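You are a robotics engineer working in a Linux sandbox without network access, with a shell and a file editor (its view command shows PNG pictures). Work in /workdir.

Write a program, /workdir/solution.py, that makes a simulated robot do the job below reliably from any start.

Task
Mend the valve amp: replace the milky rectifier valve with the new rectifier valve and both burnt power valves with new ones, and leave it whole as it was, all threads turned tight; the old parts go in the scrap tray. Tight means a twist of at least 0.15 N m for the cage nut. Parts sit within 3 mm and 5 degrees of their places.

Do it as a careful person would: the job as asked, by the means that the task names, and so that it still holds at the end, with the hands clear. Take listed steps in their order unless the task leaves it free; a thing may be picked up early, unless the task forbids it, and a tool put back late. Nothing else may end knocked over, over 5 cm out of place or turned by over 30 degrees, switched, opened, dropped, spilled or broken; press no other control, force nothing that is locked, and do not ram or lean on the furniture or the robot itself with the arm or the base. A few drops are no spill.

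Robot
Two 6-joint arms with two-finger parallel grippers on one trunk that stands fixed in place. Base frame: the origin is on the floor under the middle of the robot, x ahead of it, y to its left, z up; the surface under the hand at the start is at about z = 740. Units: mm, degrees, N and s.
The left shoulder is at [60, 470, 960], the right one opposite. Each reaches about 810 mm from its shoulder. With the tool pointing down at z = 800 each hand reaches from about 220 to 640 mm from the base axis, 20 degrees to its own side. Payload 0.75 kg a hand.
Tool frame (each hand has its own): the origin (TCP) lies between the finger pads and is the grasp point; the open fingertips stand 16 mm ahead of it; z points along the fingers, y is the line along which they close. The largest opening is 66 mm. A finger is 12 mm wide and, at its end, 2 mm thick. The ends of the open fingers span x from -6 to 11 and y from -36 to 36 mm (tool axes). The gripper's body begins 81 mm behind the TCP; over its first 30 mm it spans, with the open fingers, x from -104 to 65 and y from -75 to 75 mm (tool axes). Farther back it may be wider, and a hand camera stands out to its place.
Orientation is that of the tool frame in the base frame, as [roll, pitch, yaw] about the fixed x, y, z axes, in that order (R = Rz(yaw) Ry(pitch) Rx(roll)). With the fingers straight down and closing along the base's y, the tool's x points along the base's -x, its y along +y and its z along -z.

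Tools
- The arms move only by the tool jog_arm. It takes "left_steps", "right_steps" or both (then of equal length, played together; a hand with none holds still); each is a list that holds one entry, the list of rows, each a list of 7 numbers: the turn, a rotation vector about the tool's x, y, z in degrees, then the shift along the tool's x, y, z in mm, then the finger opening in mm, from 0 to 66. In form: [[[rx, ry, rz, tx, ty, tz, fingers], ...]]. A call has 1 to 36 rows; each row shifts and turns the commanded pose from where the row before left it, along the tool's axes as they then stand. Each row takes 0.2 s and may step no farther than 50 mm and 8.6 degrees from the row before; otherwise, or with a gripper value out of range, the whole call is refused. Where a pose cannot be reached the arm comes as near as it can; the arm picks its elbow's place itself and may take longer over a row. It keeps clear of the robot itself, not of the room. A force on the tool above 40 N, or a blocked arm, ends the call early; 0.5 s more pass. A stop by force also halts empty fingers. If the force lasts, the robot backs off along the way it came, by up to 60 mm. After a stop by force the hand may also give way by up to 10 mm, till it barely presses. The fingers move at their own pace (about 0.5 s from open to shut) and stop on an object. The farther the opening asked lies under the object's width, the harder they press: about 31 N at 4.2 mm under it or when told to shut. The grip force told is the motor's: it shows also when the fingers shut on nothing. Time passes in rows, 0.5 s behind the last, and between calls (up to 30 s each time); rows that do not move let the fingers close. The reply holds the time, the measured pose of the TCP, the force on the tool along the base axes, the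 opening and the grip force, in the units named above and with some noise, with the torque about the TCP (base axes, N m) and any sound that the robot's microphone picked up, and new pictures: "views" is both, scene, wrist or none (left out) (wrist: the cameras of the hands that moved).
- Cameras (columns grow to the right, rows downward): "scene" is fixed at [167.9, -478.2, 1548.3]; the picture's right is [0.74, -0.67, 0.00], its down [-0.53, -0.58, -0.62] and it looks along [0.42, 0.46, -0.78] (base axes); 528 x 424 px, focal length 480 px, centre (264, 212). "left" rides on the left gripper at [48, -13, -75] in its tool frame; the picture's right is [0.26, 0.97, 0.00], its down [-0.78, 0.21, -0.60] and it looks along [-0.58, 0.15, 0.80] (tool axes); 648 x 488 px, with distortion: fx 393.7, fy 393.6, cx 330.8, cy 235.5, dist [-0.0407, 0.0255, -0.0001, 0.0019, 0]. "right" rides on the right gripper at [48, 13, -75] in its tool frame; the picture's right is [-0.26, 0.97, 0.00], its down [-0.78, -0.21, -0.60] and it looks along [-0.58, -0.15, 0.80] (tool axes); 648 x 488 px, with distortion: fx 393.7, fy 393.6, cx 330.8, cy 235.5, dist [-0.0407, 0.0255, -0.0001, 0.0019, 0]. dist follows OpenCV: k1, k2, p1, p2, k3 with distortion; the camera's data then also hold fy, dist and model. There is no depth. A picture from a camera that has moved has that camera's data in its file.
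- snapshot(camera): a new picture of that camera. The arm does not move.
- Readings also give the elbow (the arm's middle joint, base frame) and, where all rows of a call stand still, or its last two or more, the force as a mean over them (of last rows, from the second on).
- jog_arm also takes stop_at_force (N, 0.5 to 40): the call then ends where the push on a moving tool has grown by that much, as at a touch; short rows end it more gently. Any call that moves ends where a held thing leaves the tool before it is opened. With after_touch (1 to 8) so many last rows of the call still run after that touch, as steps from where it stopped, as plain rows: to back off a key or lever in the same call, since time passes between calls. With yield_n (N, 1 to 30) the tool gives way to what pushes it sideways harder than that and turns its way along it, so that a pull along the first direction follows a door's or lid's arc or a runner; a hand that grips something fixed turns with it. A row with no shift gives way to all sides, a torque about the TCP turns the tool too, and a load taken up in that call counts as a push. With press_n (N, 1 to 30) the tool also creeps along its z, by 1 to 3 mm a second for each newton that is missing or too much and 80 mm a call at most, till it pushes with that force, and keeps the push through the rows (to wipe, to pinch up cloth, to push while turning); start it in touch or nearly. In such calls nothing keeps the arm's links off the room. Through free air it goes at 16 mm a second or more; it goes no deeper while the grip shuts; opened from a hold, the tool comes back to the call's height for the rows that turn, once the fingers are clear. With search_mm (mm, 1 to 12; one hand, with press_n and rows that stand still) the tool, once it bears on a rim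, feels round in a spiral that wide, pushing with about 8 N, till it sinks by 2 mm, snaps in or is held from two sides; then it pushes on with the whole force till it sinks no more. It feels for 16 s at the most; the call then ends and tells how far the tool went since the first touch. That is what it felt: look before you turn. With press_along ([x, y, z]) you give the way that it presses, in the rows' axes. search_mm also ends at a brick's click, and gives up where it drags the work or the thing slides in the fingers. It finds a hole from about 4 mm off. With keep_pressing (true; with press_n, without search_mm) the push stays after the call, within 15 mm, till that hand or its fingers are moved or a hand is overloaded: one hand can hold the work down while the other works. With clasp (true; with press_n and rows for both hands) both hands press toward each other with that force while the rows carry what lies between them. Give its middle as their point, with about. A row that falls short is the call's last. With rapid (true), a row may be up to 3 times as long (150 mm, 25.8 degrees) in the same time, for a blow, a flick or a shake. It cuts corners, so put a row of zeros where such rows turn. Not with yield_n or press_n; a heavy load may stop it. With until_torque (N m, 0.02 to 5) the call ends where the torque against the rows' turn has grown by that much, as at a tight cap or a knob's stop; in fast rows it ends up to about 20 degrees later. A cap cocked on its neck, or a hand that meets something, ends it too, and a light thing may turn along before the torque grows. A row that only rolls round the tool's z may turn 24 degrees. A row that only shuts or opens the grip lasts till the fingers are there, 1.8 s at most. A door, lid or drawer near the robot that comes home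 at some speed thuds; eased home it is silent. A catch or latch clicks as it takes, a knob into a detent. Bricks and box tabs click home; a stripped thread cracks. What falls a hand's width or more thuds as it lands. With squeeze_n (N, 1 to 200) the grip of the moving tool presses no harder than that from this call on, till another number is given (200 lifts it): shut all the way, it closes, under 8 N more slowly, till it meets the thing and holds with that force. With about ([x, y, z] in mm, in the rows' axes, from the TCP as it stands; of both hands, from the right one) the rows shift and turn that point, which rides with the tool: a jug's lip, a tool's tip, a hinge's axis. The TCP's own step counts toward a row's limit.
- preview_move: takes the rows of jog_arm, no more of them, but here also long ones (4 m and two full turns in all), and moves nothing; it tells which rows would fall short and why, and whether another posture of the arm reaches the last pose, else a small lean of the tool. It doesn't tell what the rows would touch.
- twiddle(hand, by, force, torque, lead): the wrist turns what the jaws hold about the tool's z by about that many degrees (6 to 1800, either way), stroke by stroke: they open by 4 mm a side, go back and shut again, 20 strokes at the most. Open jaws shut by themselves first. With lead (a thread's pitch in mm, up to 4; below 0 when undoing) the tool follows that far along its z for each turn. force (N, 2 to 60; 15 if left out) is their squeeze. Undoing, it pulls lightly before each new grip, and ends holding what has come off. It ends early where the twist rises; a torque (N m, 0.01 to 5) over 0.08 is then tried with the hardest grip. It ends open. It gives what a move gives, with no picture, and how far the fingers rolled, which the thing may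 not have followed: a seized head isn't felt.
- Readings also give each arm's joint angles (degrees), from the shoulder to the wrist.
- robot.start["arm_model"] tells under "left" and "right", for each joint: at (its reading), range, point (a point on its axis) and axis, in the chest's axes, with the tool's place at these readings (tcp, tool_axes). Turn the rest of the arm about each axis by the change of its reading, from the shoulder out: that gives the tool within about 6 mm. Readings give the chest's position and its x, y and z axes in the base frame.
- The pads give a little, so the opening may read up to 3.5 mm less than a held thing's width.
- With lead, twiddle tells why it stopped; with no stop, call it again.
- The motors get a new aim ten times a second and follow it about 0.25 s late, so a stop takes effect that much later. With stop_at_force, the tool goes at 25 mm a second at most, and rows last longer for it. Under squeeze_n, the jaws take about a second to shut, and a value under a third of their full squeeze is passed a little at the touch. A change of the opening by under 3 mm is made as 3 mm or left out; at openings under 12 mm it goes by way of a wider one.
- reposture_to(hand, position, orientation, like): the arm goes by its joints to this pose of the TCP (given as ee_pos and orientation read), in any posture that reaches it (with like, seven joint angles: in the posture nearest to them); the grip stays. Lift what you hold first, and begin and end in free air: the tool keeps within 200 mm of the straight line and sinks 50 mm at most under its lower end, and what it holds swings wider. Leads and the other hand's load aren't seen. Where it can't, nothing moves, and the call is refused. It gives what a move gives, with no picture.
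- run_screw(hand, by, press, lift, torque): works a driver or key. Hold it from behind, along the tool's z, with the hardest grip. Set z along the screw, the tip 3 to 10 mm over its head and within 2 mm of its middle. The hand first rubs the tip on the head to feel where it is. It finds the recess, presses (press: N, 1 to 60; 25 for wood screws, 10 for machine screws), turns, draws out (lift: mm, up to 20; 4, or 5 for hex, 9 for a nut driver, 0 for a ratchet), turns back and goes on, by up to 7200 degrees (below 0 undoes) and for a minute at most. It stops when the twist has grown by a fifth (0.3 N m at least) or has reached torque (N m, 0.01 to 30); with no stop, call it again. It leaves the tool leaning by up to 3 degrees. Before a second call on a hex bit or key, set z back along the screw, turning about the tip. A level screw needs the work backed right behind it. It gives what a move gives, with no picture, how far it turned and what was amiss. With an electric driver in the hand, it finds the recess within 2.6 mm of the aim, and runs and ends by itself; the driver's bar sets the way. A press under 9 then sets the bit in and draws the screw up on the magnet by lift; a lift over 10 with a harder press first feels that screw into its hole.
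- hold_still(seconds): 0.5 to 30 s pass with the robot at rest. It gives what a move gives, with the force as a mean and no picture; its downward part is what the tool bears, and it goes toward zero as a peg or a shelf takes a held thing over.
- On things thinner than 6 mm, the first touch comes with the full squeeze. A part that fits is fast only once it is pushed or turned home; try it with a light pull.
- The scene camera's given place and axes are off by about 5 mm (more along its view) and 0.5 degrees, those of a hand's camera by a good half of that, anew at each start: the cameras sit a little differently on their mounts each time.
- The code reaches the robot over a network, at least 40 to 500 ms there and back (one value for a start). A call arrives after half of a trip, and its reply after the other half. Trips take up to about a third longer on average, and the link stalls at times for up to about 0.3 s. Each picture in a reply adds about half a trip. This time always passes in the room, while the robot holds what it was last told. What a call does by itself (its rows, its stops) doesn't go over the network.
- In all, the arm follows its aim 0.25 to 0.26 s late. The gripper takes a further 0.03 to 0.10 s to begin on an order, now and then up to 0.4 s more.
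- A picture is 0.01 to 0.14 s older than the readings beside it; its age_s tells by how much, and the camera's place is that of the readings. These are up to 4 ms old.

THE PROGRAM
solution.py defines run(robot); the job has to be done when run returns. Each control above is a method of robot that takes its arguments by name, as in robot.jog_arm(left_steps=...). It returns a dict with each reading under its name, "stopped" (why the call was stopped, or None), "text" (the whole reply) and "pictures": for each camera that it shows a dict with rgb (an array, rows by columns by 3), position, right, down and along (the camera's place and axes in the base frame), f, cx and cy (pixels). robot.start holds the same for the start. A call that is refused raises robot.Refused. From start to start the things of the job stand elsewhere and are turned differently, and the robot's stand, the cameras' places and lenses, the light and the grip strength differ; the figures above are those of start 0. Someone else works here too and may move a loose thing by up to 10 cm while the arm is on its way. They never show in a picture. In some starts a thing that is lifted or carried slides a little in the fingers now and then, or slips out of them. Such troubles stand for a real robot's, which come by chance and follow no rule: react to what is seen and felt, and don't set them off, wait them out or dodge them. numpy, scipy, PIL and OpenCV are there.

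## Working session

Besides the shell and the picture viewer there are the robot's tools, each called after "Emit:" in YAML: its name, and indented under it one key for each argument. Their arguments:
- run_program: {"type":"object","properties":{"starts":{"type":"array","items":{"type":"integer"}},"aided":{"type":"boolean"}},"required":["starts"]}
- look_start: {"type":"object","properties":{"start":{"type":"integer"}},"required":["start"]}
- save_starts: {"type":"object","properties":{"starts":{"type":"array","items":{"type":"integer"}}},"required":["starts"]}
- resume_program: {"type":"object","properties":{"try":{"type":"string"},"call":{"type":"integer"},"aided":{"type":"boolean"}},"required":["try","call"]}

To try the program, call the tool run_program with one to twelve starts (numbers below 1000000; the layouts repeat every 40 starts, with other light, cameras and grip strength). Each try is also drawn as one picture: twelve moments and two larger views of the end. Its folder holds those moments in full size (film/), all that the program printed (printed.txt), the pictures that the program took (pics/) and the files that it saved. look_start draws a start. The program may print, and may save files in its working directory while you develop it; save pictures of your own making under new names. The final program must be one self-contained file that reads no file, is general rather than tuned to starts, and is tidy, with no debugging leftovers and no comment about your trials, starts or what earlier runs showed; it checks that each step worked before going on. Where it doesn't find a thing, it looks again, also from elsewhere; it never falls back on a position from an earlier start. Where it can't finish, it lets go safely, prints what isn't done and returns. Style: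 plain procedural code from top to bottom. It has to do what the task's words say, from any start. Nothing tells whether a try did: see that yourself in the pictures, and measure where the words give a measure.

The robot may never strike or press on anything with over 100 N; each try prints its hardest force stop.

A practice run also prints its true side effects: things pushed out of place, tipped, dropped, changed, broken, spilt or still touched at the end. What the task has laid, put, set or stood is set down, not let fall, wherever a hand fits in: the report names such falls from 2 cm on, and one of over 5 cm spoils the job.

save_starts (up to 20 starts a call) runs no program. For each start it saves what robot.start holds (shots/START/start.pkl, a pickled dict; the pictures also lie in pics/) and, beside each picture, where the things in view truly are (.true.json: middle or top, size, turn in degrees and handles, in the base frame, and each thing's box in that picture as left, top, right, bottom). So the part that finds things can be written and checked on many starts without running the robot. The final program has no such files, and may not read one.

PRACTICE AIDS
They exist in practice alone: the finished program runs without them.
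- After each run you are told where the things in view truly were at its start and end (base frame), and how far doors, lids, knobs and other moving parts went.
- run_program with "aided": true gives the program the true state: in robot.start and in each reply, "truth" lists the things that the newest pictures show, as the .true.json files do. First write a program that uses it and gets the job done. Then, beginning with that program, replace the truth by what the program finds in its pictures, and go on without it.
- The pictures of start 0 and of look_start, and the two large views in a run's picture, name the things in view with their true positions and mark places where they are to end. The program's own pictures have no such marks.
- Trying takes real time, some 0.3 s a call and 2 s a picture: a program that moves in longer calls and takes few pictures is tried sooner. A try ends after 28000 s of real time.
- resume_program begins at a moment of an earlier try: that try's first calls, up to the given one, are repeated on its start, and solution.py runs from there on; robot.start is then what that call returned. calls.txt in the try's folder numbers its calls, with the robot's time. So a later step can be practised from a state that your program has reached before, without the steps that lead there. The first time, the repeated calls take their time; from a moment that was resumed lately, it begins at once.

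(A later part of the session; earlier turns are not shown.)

View /workdir/v/m.png

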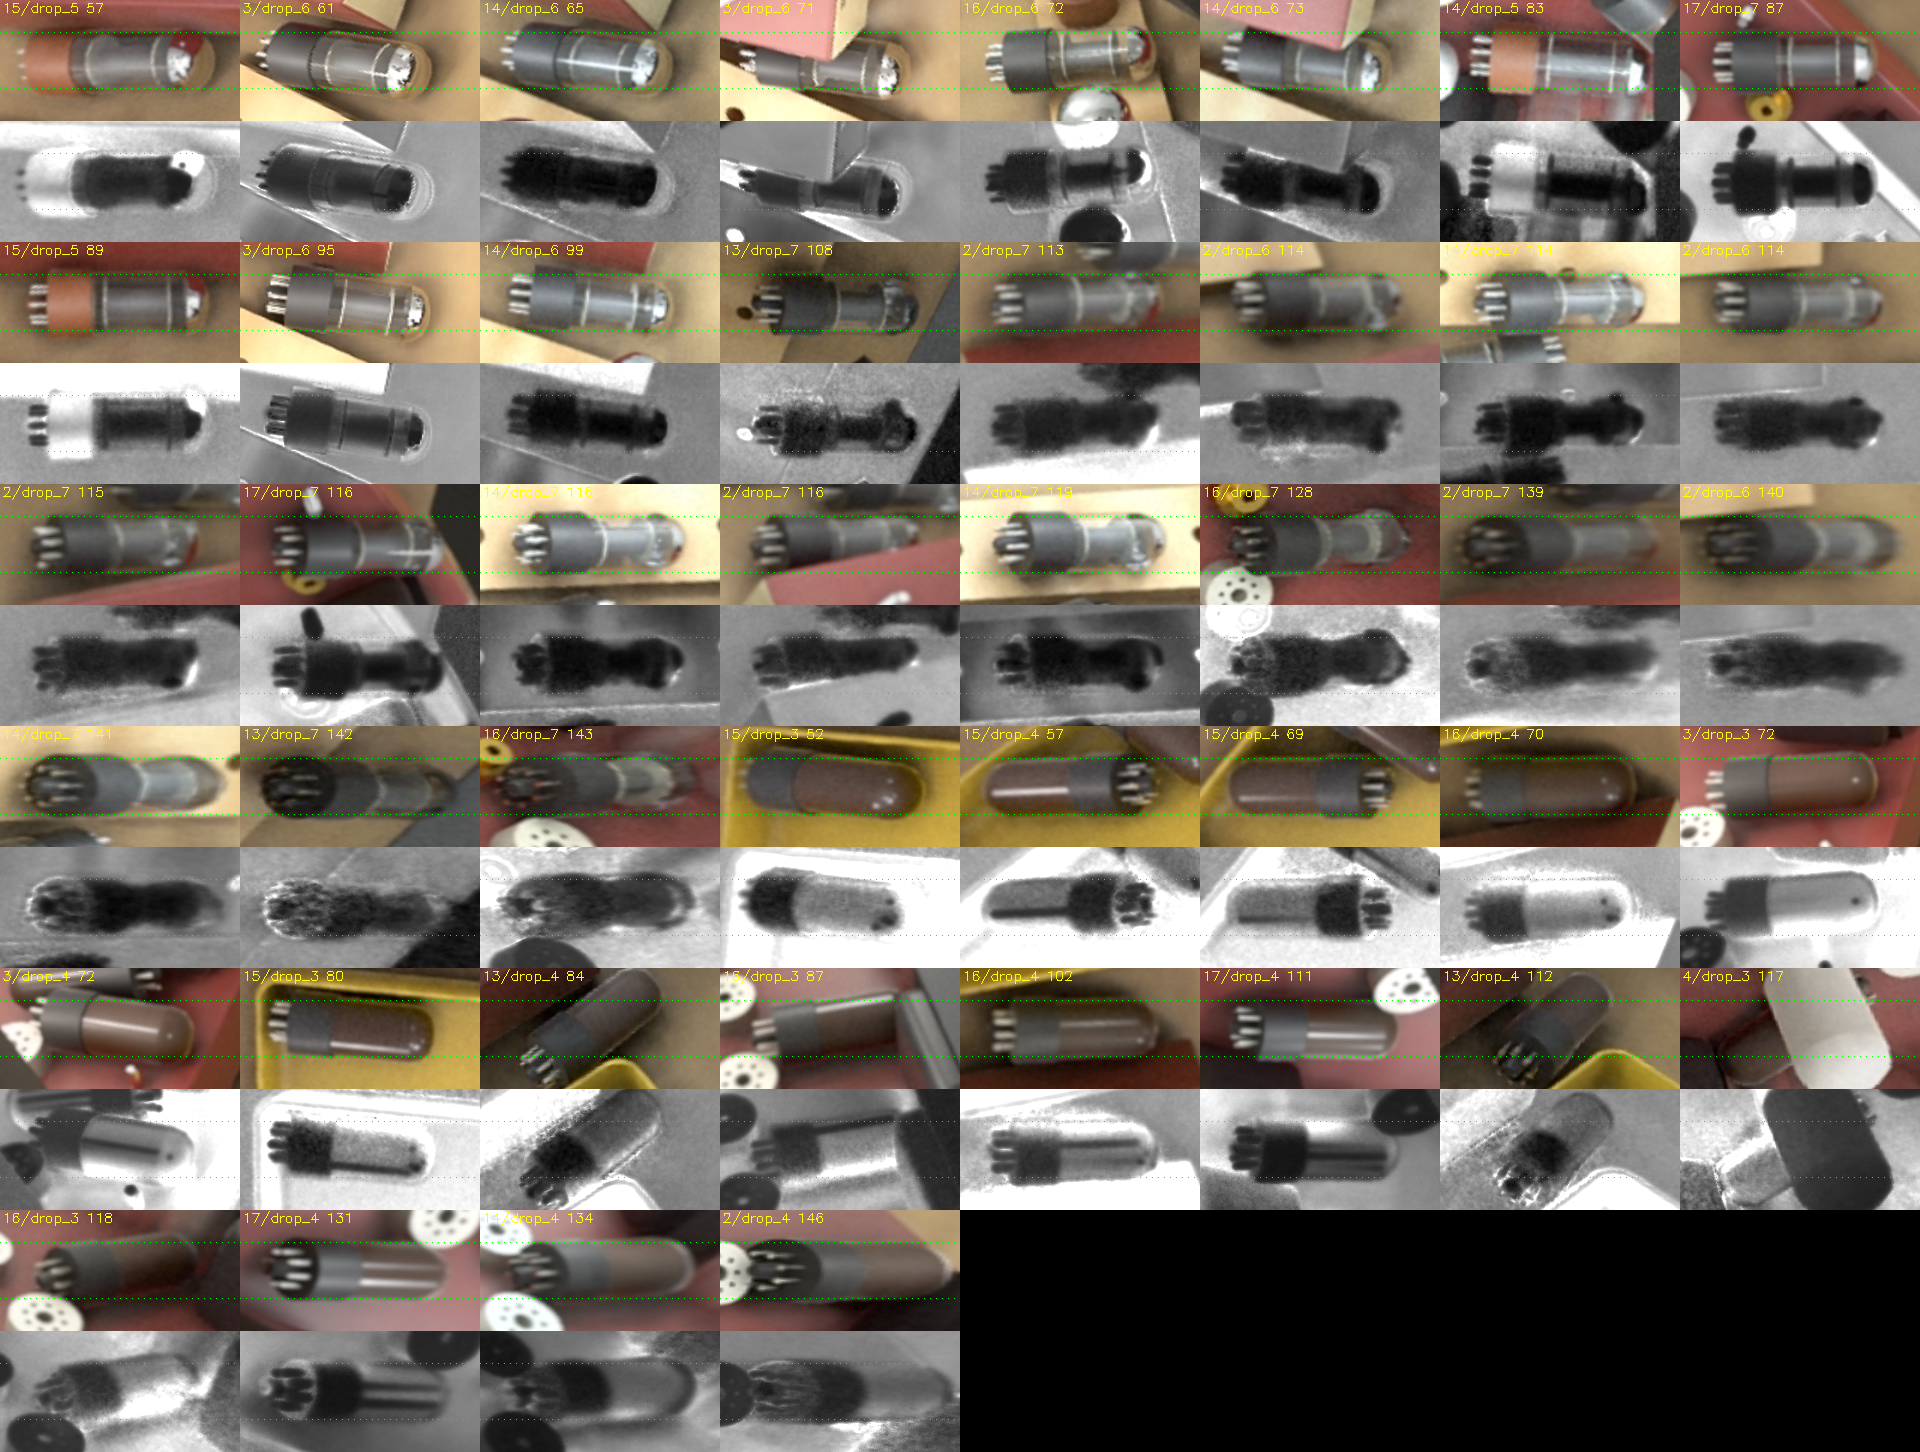

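```bash
cd /workdir && wc -l src/*.py && cat build.sh
```

```text
  102 src/a_geom.py
   94 src/b_shapes.py
  313 src/c_vision.py
  278 src/d_arm.py
  136 src/e_look.py
  325 src/f_job.py
   38 src/g_run.py
 1286 total
#!/bin/sh
cd /workdir; cat src/*.py > dev/main.py
```

```bash
cd /workdir && cat src/a_geom.py src/b_shapes.py
```

```text
import cv2
import numpy as np
from scipy.spatial import ConvexHull
from scipy.spatial.transform import Rotation

# ---------------------------------------------------------------- poses (4 x 4, mm and degrees)

inv = np.linalg.inv
norm = np.linalg.norm


def place(x=0.0, y=0.0, z=0.0):
    pose = np.eye(4)
    pose[:3, 3] = x, y, z
    return pose


def turn(x=0.0, y=0.0, z=0.0):
    """The pose of a rotation vector."""
    pose = np.eye(4)
    pose[:3, :3] = cv2.Rodrigues(np.radians([x, y, z], dtype=float))[0]
    return pose


def rotvec(matrix):
    return Rotation.from_matrix(matrix[:3, :3]).as_rotvec(degrees=True)


def shifted(pose, step):
    """The pose shifted and turned by six numbers in its own axes."""
    return pose @ place(*step[:3]) @ turn(*step[3:])


def carry(pose, points):
    return np.asarray(points, float) @ pose[:3, :3].T + pose[:3, 3]


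def heading(pose):
    return np.degrees(np.arctan2(pose[1, 0], pose[0, 0]))


def lean(pose):
    return np.degrees(np.arccos(np.clip(pose[2, 2], -1, 1)))


def upright(x, y, z, yaw=0.0):
    return place(x, y, z) @ turn(z=yaw)


def up(pose, height):
    return place(z=height) @ pose


def gap_between(one, two):
    """The second pose in the axes of the first: shift and rotation vector."""
    relative = inv(one) @ two
    return np.concatenate([relative[:3, 3], rotvec(relative)])


def hand_pose(x, y, z, way=0.0, tilt=0.0):
    """Fingers down, then tilted so that they point toward the compass direction `way`."""
    return upright(x, y, z, way) @ turn(y=180 - tilt)


# ---------------------------------------------------------------- shapes: things are sets of convex parts

def part(points, look=None, fallen=None, opaque=True, solid=True):
    """A convex part. `look` tells how it differs from its surroundings in (light, red, yellow), and `fallen` tells
    that where it differs for a thing that isn't upright. (0, 0, 0) accepts any contrast; an empty look has no outline."""
    points = np.asarray(points, float)
    hull = ConvexHull(points)
    planes = hull.equations
    one, corner = np.divmod(np.arange(hull.neighbors.size), 3)
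    two = hull.neighbors.ravel()
    crease = (one < two) & (norm(planes[one] - planes[two], axis=1) > 1e-6)
    one, two, corner = one[crease], two[crease], corner[crease]
    ends = np.stack([hull.simplices[one, (corner + 1) % 3], hull.simplices[one, (corner + 2) % 3]], 1)
    return dict(points=points, ends=ends, one=planes[one], two=planes[two], planes=np.unique(planes.round(6), axis=0),
                looks=(look, look if fallen is None else fallen), opaque=opaque, solid=solid)


def box(xs, ys, zs, rounding=0.0):
    """The corner points of a box, which may have rounded edges."""
    signs = np.array([(i, j, k) for i in (-1, 1) for j in (-1, 1) for k in (-1, 1)])
    spans = np.array([xs, ys, zs], float)
    middle, half = spans.mean(1), np.ptp(spans, axis=1) / 2
    if not rounding:
        return middle + signs * half
    ways = np.array([(i, j, k) for i in (0, 1) for j in (0, 1) for k in (0, 1)][1:], float)
    ways /= norm(ways, axis=1)[:, None]
    return (middle + signs[:, None] * (half - rounding + rounding * ways)).reshape(-1, 3)


def turned(profile, x=0.0, y=0.0, sides=32):
    """The points of an upright round body, from its (height, radius) pairs."""
    angles = np.arange(sides) * 2 * np.pi / sides
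    return np.array([(x + r * np.cos(a), y + r * np.sin(a), z) for z, r in profile for a in angles])


def dome(top, radius, height):
    return [(top - height + height * np.sin(a), radius * np.cos(a)) for a in np.radians([0, 18, 36, 54, 72, 85])]



# ---------------------------------------------------------------- the things of the job and the hands

TABLE = 740.0
DECK = 54.0                       # the amp's top, over the table
SOCKETS = (57.0, 0.0, -57.0)      # along the amp, from its middle; the first takes the rectifier
SEATED = 56.0                     # a valve's foot in its socket, over the table
STUD = -124.0                     # along the amp; the cage's other tab sits on a pin opposite
SLOTS = (64.0, 0.0, -64.0)        # along the holder; the first holds the rectifier
RECTIFIER = dict(height=90.5, glass=16.1, base=17.4, mica=13.9)
POWER = dict(height=82.0, glass=14.2, base=15.8, mica=12.4)
KINDS = (RECTIFIER, POWER, POWER)

ANY, DARK, PALE, LIGHTER, DARKER = (0, 0, 0), (-1, -1, -1), (1, -2, 0), (1, 0, 0), (-1, 0, 0)
RED, BRASS, YELLOW, GREY = (0, 3, 0), (0, -1, 3), (0, -2, 3), (-0.5, -2, -3)


def rod(low, high, radius, look=None, x=0.0, y=0.0, **more):
    return part(turned([(low, radius), (high, radius)], x, y), look, **more)


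def disc(z, radius, look, x=0.0, y=0.0, **more):
    return rod(z - 0.1, z, radius, look, x, y, opaque=False, **more)


def amp_shape():
    """Origin on the table under the middle socket; x points away from the front panel."""
    parts = [part(box((-44, 135.3), (-150, 150), (8.3, DECK), 2)),
             part(np.concatenate([box((x, 135.3), (-150, 150), (z, DECK), 2) for x, z in ((-43, 8.3), (-44, 49))]), RED, opaque=False),
             part(box((-43.8, -43.7), (-148.6, 148.6), (9.6, 52.8)), (1, -2, 1), opaque=False),
             part(box((-66, -44), (-126, -110), (18, 34)), opaque=False),
             part(box((86.7, 116.9), (64.3, 137.7), (DECK, 120.1), 1), DARK),
             part(box((87, 117), (-138.2, -72.3), (DECK, 109.1), 1), DARK),
             part(box((74.6, 129.4), (72, 130), (55.2, 111.8), 5.8), DARK),
             part(box((74.6, 129.4), (-130.2, -80.7), (55.2, 100.6), 5.8), DARK),
             rod(DECK, 68, 3, y=-STUD), rod(DECK, 69.5, 2.8, (0, -2, 0), y=STUD)]
    for y, z, radius in ((32, 105, 15.1), (-8.2, 101, 12.1), (-44.4, 101, 12.1)):
        parts += [rod(DECK, z, radius, None, 104.2, y), disc(z, radius, PALE, 104.2, y)]
    for y in (-40, 10, 60):
        parts.append(part(carry(place(0, y, 26.1) @ turn(y=-90), turned([(44, 10.6), (58, 8.5)])), (-1, 0, -1)))
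    for y in SOCKETS:
        parts += [rod(DECK, 68.1, 16, PALE, y=y), disc(68.1, 4, DARKER, y=y)]
    return parts


def cage_shape():
    """Origin in the middle of its underside."""
    parts = [part(box((-28, 28), (-87, 87), (0, 99))), part(box((-6.7, 6.7), (-30, 30), (100, 120), 3), DARK),
             part(box((-29.1, 29.1), (-88.1, 88.1), (100.1, 100.2)), ANY, opaque=False)]
    for side in (-1, 1):
        parts += [part(box((-12, 12), (80 * side, 135 * side), (2.8, 2.9)), PALE), disc(2.9, 3.3, DARKER, y=side * STUD)]
    return parts


def nut_shape():
    """Origin in the middle of its underside."""
    return [rod(0, 6, 7), rod(6, 18, 12, BRASS), disc(18, 3.2, DARKER),
            disc(0.1, 2.8, (), fallen=DARKER), disc(0.1, 7, (), fallen=ANY)]


def valve_shape(kind, new):
    """Origin at the foot of its spigot."""
    height, glass, base, mica = kind.values()
    cap = dome(height, glass, 11)
    parts = [rod(0, 12, 4), rod(12, 33, base, ANY) if kind is RECTIFIER else rod(12, 33, base, DARK, fallen=GREY)]
    if not new:
        return parts + [part(turned([(33, glass)] + cap), PALE if kind is RECTIFIER else DARK)]
    return parts + [part(turned([(33, glass)] + cap), opaque=False), part(turned(cap), ANY, ()),
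                    rod(39.5, 40, mica, LIGHTER, fallen=()), rod(height - 18, height - 17.5, mica),
                    rod(40.4, height - 18, 7.3, DARKER, fallen=()), rod(33, height - 12, 0.8 * glass, fallen=GREY, opaque=False)]


def holder_shape():
    return [part(box((-93.8, 93.8), (-27.8, 27.8), (0, 16.2)), ANY)]


def tray_shape():
    corners = [turned([(0, 11.7), (28.5, 11.7)], x, y, 16) for x in (-63.4, 63.4) for y in (-63.4, 63.4)]
    walls = [part(carry(turn(z=yaw), box((71, 75), (-75, 75), (0, 28.5))), opaque=False) for yaw in (0, 90, 180, 270)]
    return [part(np.concatenate(corners), YELLOW, opaque=False, solid=False), part(box((-72, 72), (-72, 72), (0, 4))), *walls]


def hand_shape(gap, look=None):
    """In the tool's axes; only the fingers' ends can have a look."""
    parts = [part(box((-35, 17), (-75, 75), (-105, -81))), part(box((-35, 25), (-25, 25), (-220, -105))),
             part(box((-104, -50), (-22, 22), (-140, -92))), part(box((42, 66), (-26, 26), (-120, -68)), opaque=False)]
    for side in (-1, 1):
        def piece(*levels):
            return [(x, side * (gap / 2 + y), z) for z, xs, ys in levels for x in xs for y in ys]
        waist = (-30.65, (-17.4, 18.6), (4.3, 20.9))
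        parts += [part(piece((16.3, (-1.2, 8.8), (0, 1.75)), waist), look),
                  part(piece((-30, *waist[1:]), (-47, (-28, 28), (5.5, 26)), (-81, (-20, 20), (6, 26))))]
    return parts
```

```bash
cd /workdir && cat src/c_vision.py
```

```text
# ---------------------------------------------------------------- fitting shapes to pictures

def body(pose, parts=(), parent=None, spread=(0,) * 6, **more):
    """Something whose pose can be fitted; with a parent, the pose is relative to that body. `spread` is
    the doubt about it along and about its own axes or, if it is held, those of the hand."""
    return dict(pose=pose.copy(), parts=parts, parent=parent, spread=np.array(spread, float), held=False,
                step=np.zeros(6), doubt=np.zeros((6, 6)), match=0.0, seen=0, **more)


def own_pose(thing):
    step = shifted(np.eye(4), thing["step"])
    return step @ thing["pose"] if thing["held"] else thing["pose"] @ step


def world_pose(thing):
    pose = own_pose(thing)
    return pose if thing["parent"] is None else world_pose(thing["parent"]) @ pose


def camera_pose(picture):
    u, _, v = np.linalg.svd(np.column_stack([picture["right"], picture["down"], picture["along"]]))
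    pose = place(*picture["position"])
    pose[:3, :3] = u @ v
    return pose


def project(picture, points):
    """Pixels of points given in the camera's axes."""
    depth = np.maximum(points[..., 2], 1.0)
    x, y = np.clip(points[..., 0] / depth, -3, 3), np.clip(points[..., 1] / depth, -3, 3)
    k1, k2, p1, p2, _ = picture.get("dist", np.zeros(5))
    r2 = x * x + y * y
    k = 1 + k1 * r2 + k2 * r2 * r2
    u = x * k + 2 * p1 * x * y + p2 * (r2 + 2 * x * x)
    v = y * k + p1 * (r2 + 2 * y * y) + 2 * p2 * x * y
    return np.stack([picture["f"] * u + picture["cx"] - 0.5,
                     picture.get("fy", picture["f"]) * v + picture["cy"] - 0.5], -1)


def shades(picture):
    """Per pixel: lightness, redness and yellowness, then the plain colours."""
    if "shades" not in picture:
        colour = cv2.GaussianBlur(picture["rgb"].astype(np.float32), (0, 0), 0.7)
        r, g, b = np.moveaxis(colour, 2, 0)
        total = r + g + b + 40
        picture["shades"] = np.dstack([np.log(total), (r - 2 * g + b) / total, (g - b) / total]), colour
    return picture["shades"]


def hidden(shape, eye, points, margin):
    """Which of the points a convex part, grown by the margin, hides from the eye."""
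    planes = shape["planes"]
    start = planes[:, :3] @ eye + planes[:, 3] - margin
    slope = (points - eye) @ planes[:, :3].T
    cross = -start / np.where(np.abs(slope) < 1e-9, 1e-9, slope)
    enter = np.where(slope < -1e-9, cross, 0).max(1)
    leave = np.where(slope < -1e-9, 1, cross).min(1)
    return enter < np.minimum(leave, 1)


def outline(shape, look, parts, eye, spacing):
    """Points on a part's outline as seen from the eye, `spacing` radians apart, each with the way inward and
    its look. In front of another dark part, a dark one has no outline."""
    facing = [planes[:, :3] @ eye + planes[:, 3] > 0 for planes in (shape["one"], shape["two"])]
    a, b = shape["points"][shape["ends"][facing[0] != facing[1]].T]
    pieces = np.ceil(norm(b - a, axis=1) / 0.5).astype(int)
    edge = np.repeat(np.arange(len(a)), pieces)
    share = (np.arange(len(edge)) - np.repeat(np.cumsum(pieces) - pieces, pieces) + 0.5) / pieces[edge]
    points = a[edge] + share[:, None] * (b - a)[edge]
    inward = np.cross(points - eye, (b - a)[edge])
    angle = norm(inward, axis=1) / pieces[edge] / norm(points - eye, axis=1) ** 2
    inward *= (np.sign(inward @ (shape["points"].mean(0) - eye)) / (norm(inward, axis=1) + 1e-9))[:, None]
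    pick = np.diff(np.floor(np.cumsum(angle) / spacing + 0.5), prepend=0) > 0
    points, inward = points[pick], inward[pick]
    for other in parts:
        if look == other["looks"][0] == DARK and other is not shape:
            pick = ~hidden(other, eye, 2 * (points - 0.5 * inward) - eye, 0)
            points, inward = points[pick], inward[pick]
    return points, inward, np.tile(np.float32(look), (len(points), 1))


def shows(shape, eye):
    """Whether a part is well away from the eye and, if it is flat, isn't seen edge-on."""
    offset = eye - shape["points"].mean(0)
    return norm(offset) > 20 and (np.abs(offset[np.ptp(shape["points"], axis=0) < 0.3]) > 0.08 * norm(offset)).all()


def outlines(picture, camera, things, spacing=5.0, border=4):
    """For each thing, the points of its outline that the picture should show."""
    height, width = picture["rgb"].shape[:2]
    poses = [inv(world_pose(camera)) @ world_pose(thing) for thing in things]
    eyes = [inv(pose)[:3, 3] for pose in poses]
    found = []
    for thing, pose, eye in zip(things, poses, eyes):
        looks = [shape["looks"][int(lean(world_pose(thing)) > 45)] for shape in thing["parts"]]
        rims = [outline(shape, look, thing["parts"], eye, spacing / picture["f"])
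                for shape, look in zip(thing["parts"], looks) if look and shows(shape, eye)]
        if not rims:
            continue
        points, inward, looks = (np.concatenate(column) for column in zip(*rims))
        ahead = carry(pose, points)
        pixels = project(picture, ahead)
        keep = np.flatnonzero((ahead[:, 2] > 15) & (pixels > border).all(1)
                              & (pixels < (width - 1 - border, height - 1 - border)).all(1))
        for other, other_pose, other_eye in zip(things, poses, eyes):
            there = carry(inv(other_pose), ahead)
            for shape in other["parts"]:
                if shape["opaque"] and len(keep):
                    keep = keep[~hidden(shape, other_eye, there[keep], -0.3 if other is thing else 0.5)]
        if len(keep):
            normals = project(picture, carry(pose, points[keep] + 0.1 * inward[keep])) - pixels[keep]
            found.append(dict(picture=picture, camera=camera, thing=thing, points=points[keep], looks=looks[keep],
                              normals=normals / (norm(normals, axis=1)[:, None] + 1e-12)))
    return found


def rim_pixels(rim):
    return project(rim["picture"], carry(inv(world_pose(rim["camera"])) @ world_pose(rim["thing"]), rim["points"]))


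def contrast(looks, slopes):
    """How strongly a change of shades, going inward, fits a look: about 1 for a faint edge."""
    signed = np.einsum("...k,...k", looks, slopes)
    return np.where(looks.any(-1), signed, norm(slopes * (1, 2, 2), axis=-1)) / 0.05


def find_edges(rim, reach):
    """Looks across the outline for the edge that fits best; notes where it lies and how clear it is."""
    pixels, normals = rim_pixels(rim), rim["normals"]
    steps = np.arange(-reach - 3, reach + 4)
    line = pixels[:, None] + steps[:, None] * normals[:, None]
    along = normals[:, None, ::-1] * (1, -1)
    slopes = []
    for image in shades(rim["picture"]):
        profile = sum(cv2.remap(image, (line + k * along).astype(np.float32), None, cv2.INTER_LINEAR,
                                borderMode=cv2.BORDER_REPLICATE) for k in (-1.2, 0, 1.2)) / 3
        slopes.append((profile[:, 2:] - profile[:, :-2]) / 2)
    steps = steps[1:-1]
    strength = contrast(rim["looks"][:, None], slopes[0])
    peak = (strength >= np.roll(strength, 1, 1)) & (strength >= np.roll(strength, -1, 1)) & (np.abs(steps) <= reach)
    merit = np.sqrt(np.clip(strength, 0, 6)) * peak * np.exp(-(steps / reach) ** 2)
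    rows, best = np.arange(len(pixels)), merit.argmax(1).clip(2, len(steps) - 3)
    clear = (strength * peak)[rows, best]
    sharp = norm(slopes[1], axis=2)
    best += np.stack([sharp[rows, best + k] for k in (-1, 0, 1)]).argmax(0) - 1
    before, here, after = (sharp[rows, best + k] for k in (-1, 0, 1))
    offset = steps[best] + np.clip((before - after) / np.minimum(2 * (before - 2 * here + after), -1e-6), -0.6, 0.6)
    rim["edges"] = pixels + offset[:, None] * normals
    rim["clear"] = np.clip(clear * 2 - 1, 0, 1)


def misfit(rim):
    return ((rim_pixels(rim) - rim["edges"]) * rim["normals"]).sum(1)


def moving_parts(views):
    """The (body, axis) pairs that a fit may change."""
    bodies = {}
    for _, camera, things in views:
        for thing in (camera, *things):
            while thing is not None:
                bodies[id(thing)], thing = thing, thing["parent"]
    return [(thing, axis) for thing in bodies.values() for axis in np.flatnonzero(thing["spread"])]


def slopes_of(measure, free):
    """A measure, and its change per unit of doubt in each free axis."""
    value, columns = measure(), []
    for thing, axis in free:
        thing["step"][axis] += 0.01
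        columns.append((measure() - value) * thing["spread"][axis] / 0.01)
        thing["step"][axis] -= 0.01
    return value, np.stack(columns, -1)


def refine(views, reaches=(10, 6, 4, 3, 2), spacing=5.0):
    """Moves the bodies of the (picture, camera, things) views till their outlines lie on edges.
    Each thing is told which share of its outline matches; the number of matching points is returned."""
    free = moving_parts(views)
    rims = []
    for reach in reaches:
        rims = [rim for view in views for rim in outlines(*view, spacing)]
        if not rims:
            break
        for rim in rims:
            find_edges(rim, reach)
        clear = np.concatenate([rim["clear"] for rim in rims])
        if free:
            error, slopes = slopes_of(lambda: np.concatenate([misfit(rim) for rim in rims]), free)
            known = np.array([thing["step"][axis] / thing["spread"][axis] for thing, axis in free])
            change = np.zeros(len(free))
            for scale in reach * np.array([0.6, 0.4, 0.3, 0.25, 0.25]):
                weights = clear / (1 + ((error + slopes @ change) / scale) ** 2) ** 2 / (1 + scale) ** 2
                doubt = inv(slopes.T * weights @ slopes + np.eye(len(free)))
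                change = -doubt @ (slopes.T @ (weights * error) + known)
            for (thing, axis), amount, row in zip(free, change, doubt):
                thing["step"][axis] += amount * thing["spread"][axis]
                own = [other is thing for other, _ in free]
                thing["doubt"][axis, thing["spread"] > 0] = row[own] * thing["spread"][axis] * thing["spread"][thing["spread"] > 0]
    total = 0.0
    for thing in {id(thing): thing for view in views for thing in view[2]}.values():
        hits = [rim["clear"] * (np.abs(misfit(rim)) < 1.2) for rim in rims if rim["thing"] is thing]
        hits = np.concatenate(hits) if hits else np.zeros(0)
        thing["seen"], thing["match"] = len(hits), hits.sum() / max(len(hits), 1)
        total += hits.sum()
    return total


def gradients(picture, blur):
    key = "gradients", blur
    if key not in picture:
        image = cv2.GaussianBlur(shades(picture)[0], (0, 0), blur)
        picture[key] = np.stack(np.gradient(image, axis=(1, 0)), 2) * blur
    return picture[key]


def agreement(picture, blur, pixels, normals, looks):
    """For each set of outline pixels, how well it lies on fitting edges of the blurred picture."""
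    height, width = picture["rgb"].shape[:2]
    u, v = np.moveaxis(np.rint(pixels).astype(int), -1, 0)
    inside = (u >= 0) & (u < width) & (v >= 0) & (v < height)
    change = gradients(picture, blur)[v.clip(0, height - 1), u.clip(0, width - 1)]
    across = change[..., 0, :] * normals[..., :1] + change[..., 1, :] * normals[..., 1:]
    along = change[..., 0, :] * normals[..., 1:] - change[..., 1, :] * normals[..., :1]
    strength = contrast(looks, across) - 0.5 * np.abs(contrast(looks, along))
    return (inside * np.tanh(np.maximum(strength, 0) / 2)).sum(-1)


def search(views, tries=5):
    """Like refine, but from farther off: scatters guesses over the bodies' doubt and refines the best."""
    free = moving_parts(views)
    rims = [rim for view in views for rim in outlines(*view, 11.0)]
    if not rims:
        return refine(views)
    motions = [slopes_of(lambda: rim_pixels(rim), free) for rim in rims]
    dice = np.random.default_rng(0)
    start = np.array([thing["step"][axis] / thing["spread"][axis] for thing, axis in free])
    guesses = dice.normal(size=(5000, len(free))) - start
    for blur, kept, jitter in ((6, 150, 0.3), (6, 100, 0.15), (3, 60, 0.08), (3, 40, 0)):
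        merit = -0.5 * ((guesses + start) ** 2).sum(1)
        for rim, (pixels, slopes) in zip(rims, motions):
            merit += agreement(rim["picture"], blur, pixels + np.einsum("ijk,gk->gij", slopes, guesses),
                               rim["normals"].astype(np.float32), rim["looks"])
        guesses = guesses[np.argsort(-merit)[:kept]]
        if jitter:
            guesses = np.concatenate([guesses, (guesses + jitter * dice.normal(size=(15, *guesses.shape))).reshape(-1, len(free))])
    slopes = np.concatenate([slopes.reshape(-1, len(free)) for _, slopes in motions])
    chosen = [np.zeros(len(free))]
    for guess in guesses:
        if len(chosen) <= tries and all(np.abs(slopes @ (guess - other)).mean() > 3 for other in chosen):
            chosen.append(guess)
    results = []
    for guess in chosen:
        for (thing, axis), amount in zip(free, guess + start):
            thing["step"][axis] = amount * thing["spread"][axis]
        merit = refine(views, (10, 5, 3), 8.0)
        steps = np.array([thing["step"][axis] / thing["spread"][axis] for thing, axis in free])
        results.append((merit - 0.5 * steps @ steps, steps))
    for (thing, axis), amount in zip(free, max(results, key=lambda result: result[0])[1]):
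        thing["step"][axis] = amount * thing["spread"][axis]
    return refine(views, (4, 3, 2))


def floor_map(things):
    """The height of the table and of all that stands on it, for squares of 2 mm around the robot."""
    floor = np.full((1000, 1000), TABLE, np.float32)
    solids = [carry(world_pose(thing), shape["points"]) for thing in things for shape in thing["parts"] if shape["solid"]]
    for points in sorted(solids, key=lambda points: points[:, 2].max()):
        cv2.fillConvexPoly(floor, cv2.convexHull(np.int32(points[:, :2] / 2 + 500)), points[:, 2].max())
    return floor


def resting(floor, thing, stance, spots):
    """Where a thing in this stance comes to rest when it is lowered onto the floor at these spots."""
    ends = np.concatenate([shape["points"][shape["ends"]] for shape in thing["parts"]])
    points = carry(stance, np.concatenate([ends[:, 0] + share * (ends[:, 1] - ends[:, 0]) for share in (0, 0.33, 0.67)]))
    points = points[np.argsort(points[:, 2])]
    points = points[np.unique(np.rint(points[:, :2] / 8), axis=0, return_index=True)[1]]
    x, y = np.int32((spots[:, None, :2] + points[:, :2]) / 2 + 500).clip(0, 999).T
    return np.column_stack([spots[:, :2], (floor[y, x].T - points[:, 2]).max(1)])


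def hunt(views, thing, stances, reach, pitch=6.0, floor=None, tries=4):
    """Tries a thing in these stances at all places within reach of its pose, at its height or else on a floor.
    The likeliest are fitted in full, and the best of those is kept."""
    middle, side = thing["pose"][:3, 3].copy(), np.arange(-reach, reach + 1, pitch)
    spots = middle + np.stack([*np.meshgrid(side, side), np.zeros((len(side), len(side)))], -1).reshape(-1, 3)
    places = np.array([spots if floor is None else resting(floor, thing, stance, spots) for stance in stances])
    merits = np.zeros(places.shape[:2])
    for picture, camera, things in views:
        group = [other for other in things if thing is other or thing is other["parent"]]
        to_camera = inv(world_pose(camera))
        blur = float(np.clip(round(0.7 * pitch * picture["f"] / norm(carry(to_camera, middle))), 2, 8))
        whole = dict(picture, cx=picture["cx"] + 1000, cy=picture["cy"] + 1000, rgb=np.empty((2500, 2500, 0)))
        for row, stance, shifts in zip(merits, stances, places - middle):
            thing["pose"], thing["step"] = place(*middle) @ stance, np.zeros(6)
            for rim in outlines(whole, camera, group, 2.0 + 2 * blur):
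                points = carry(world_pose(rim["thing"]), rim["points"]) + shifts[:, None]
                row += agreement(picture, blur, project(picture, carry(to_camera, points).astype(np.float32)),
                                 rim["normals"].astype(np.float32), rim["looks"])
    free, results = moving_parts(views), []
    for _ in range(tries):
        k, n = np.unravel_index(merits.argmax(), merits.shape)
        alike = [norm(rotvec(inv(stances[k]) @ stance)) < 20 for stance in stances]
        merits[np.ix_(alike, norm(spots - spots[n], axis=1) < 4 * pitch)] = 0
        thing["pose"] = place(*places[k, n]) @ stances[k]
        for other, axis in free:
            other["step"][axis] = 0
        results.append((search(views, 3), thing["pose"], [other["step"][axis] for other, axis in free]))
    _, thing["pose"], steps = max(results, key=lambda result: result[0])
    for (other, axis), amount in zip(free, steps):
        other["step"][axis] = amount
    return refine(views, (3, 2))
```

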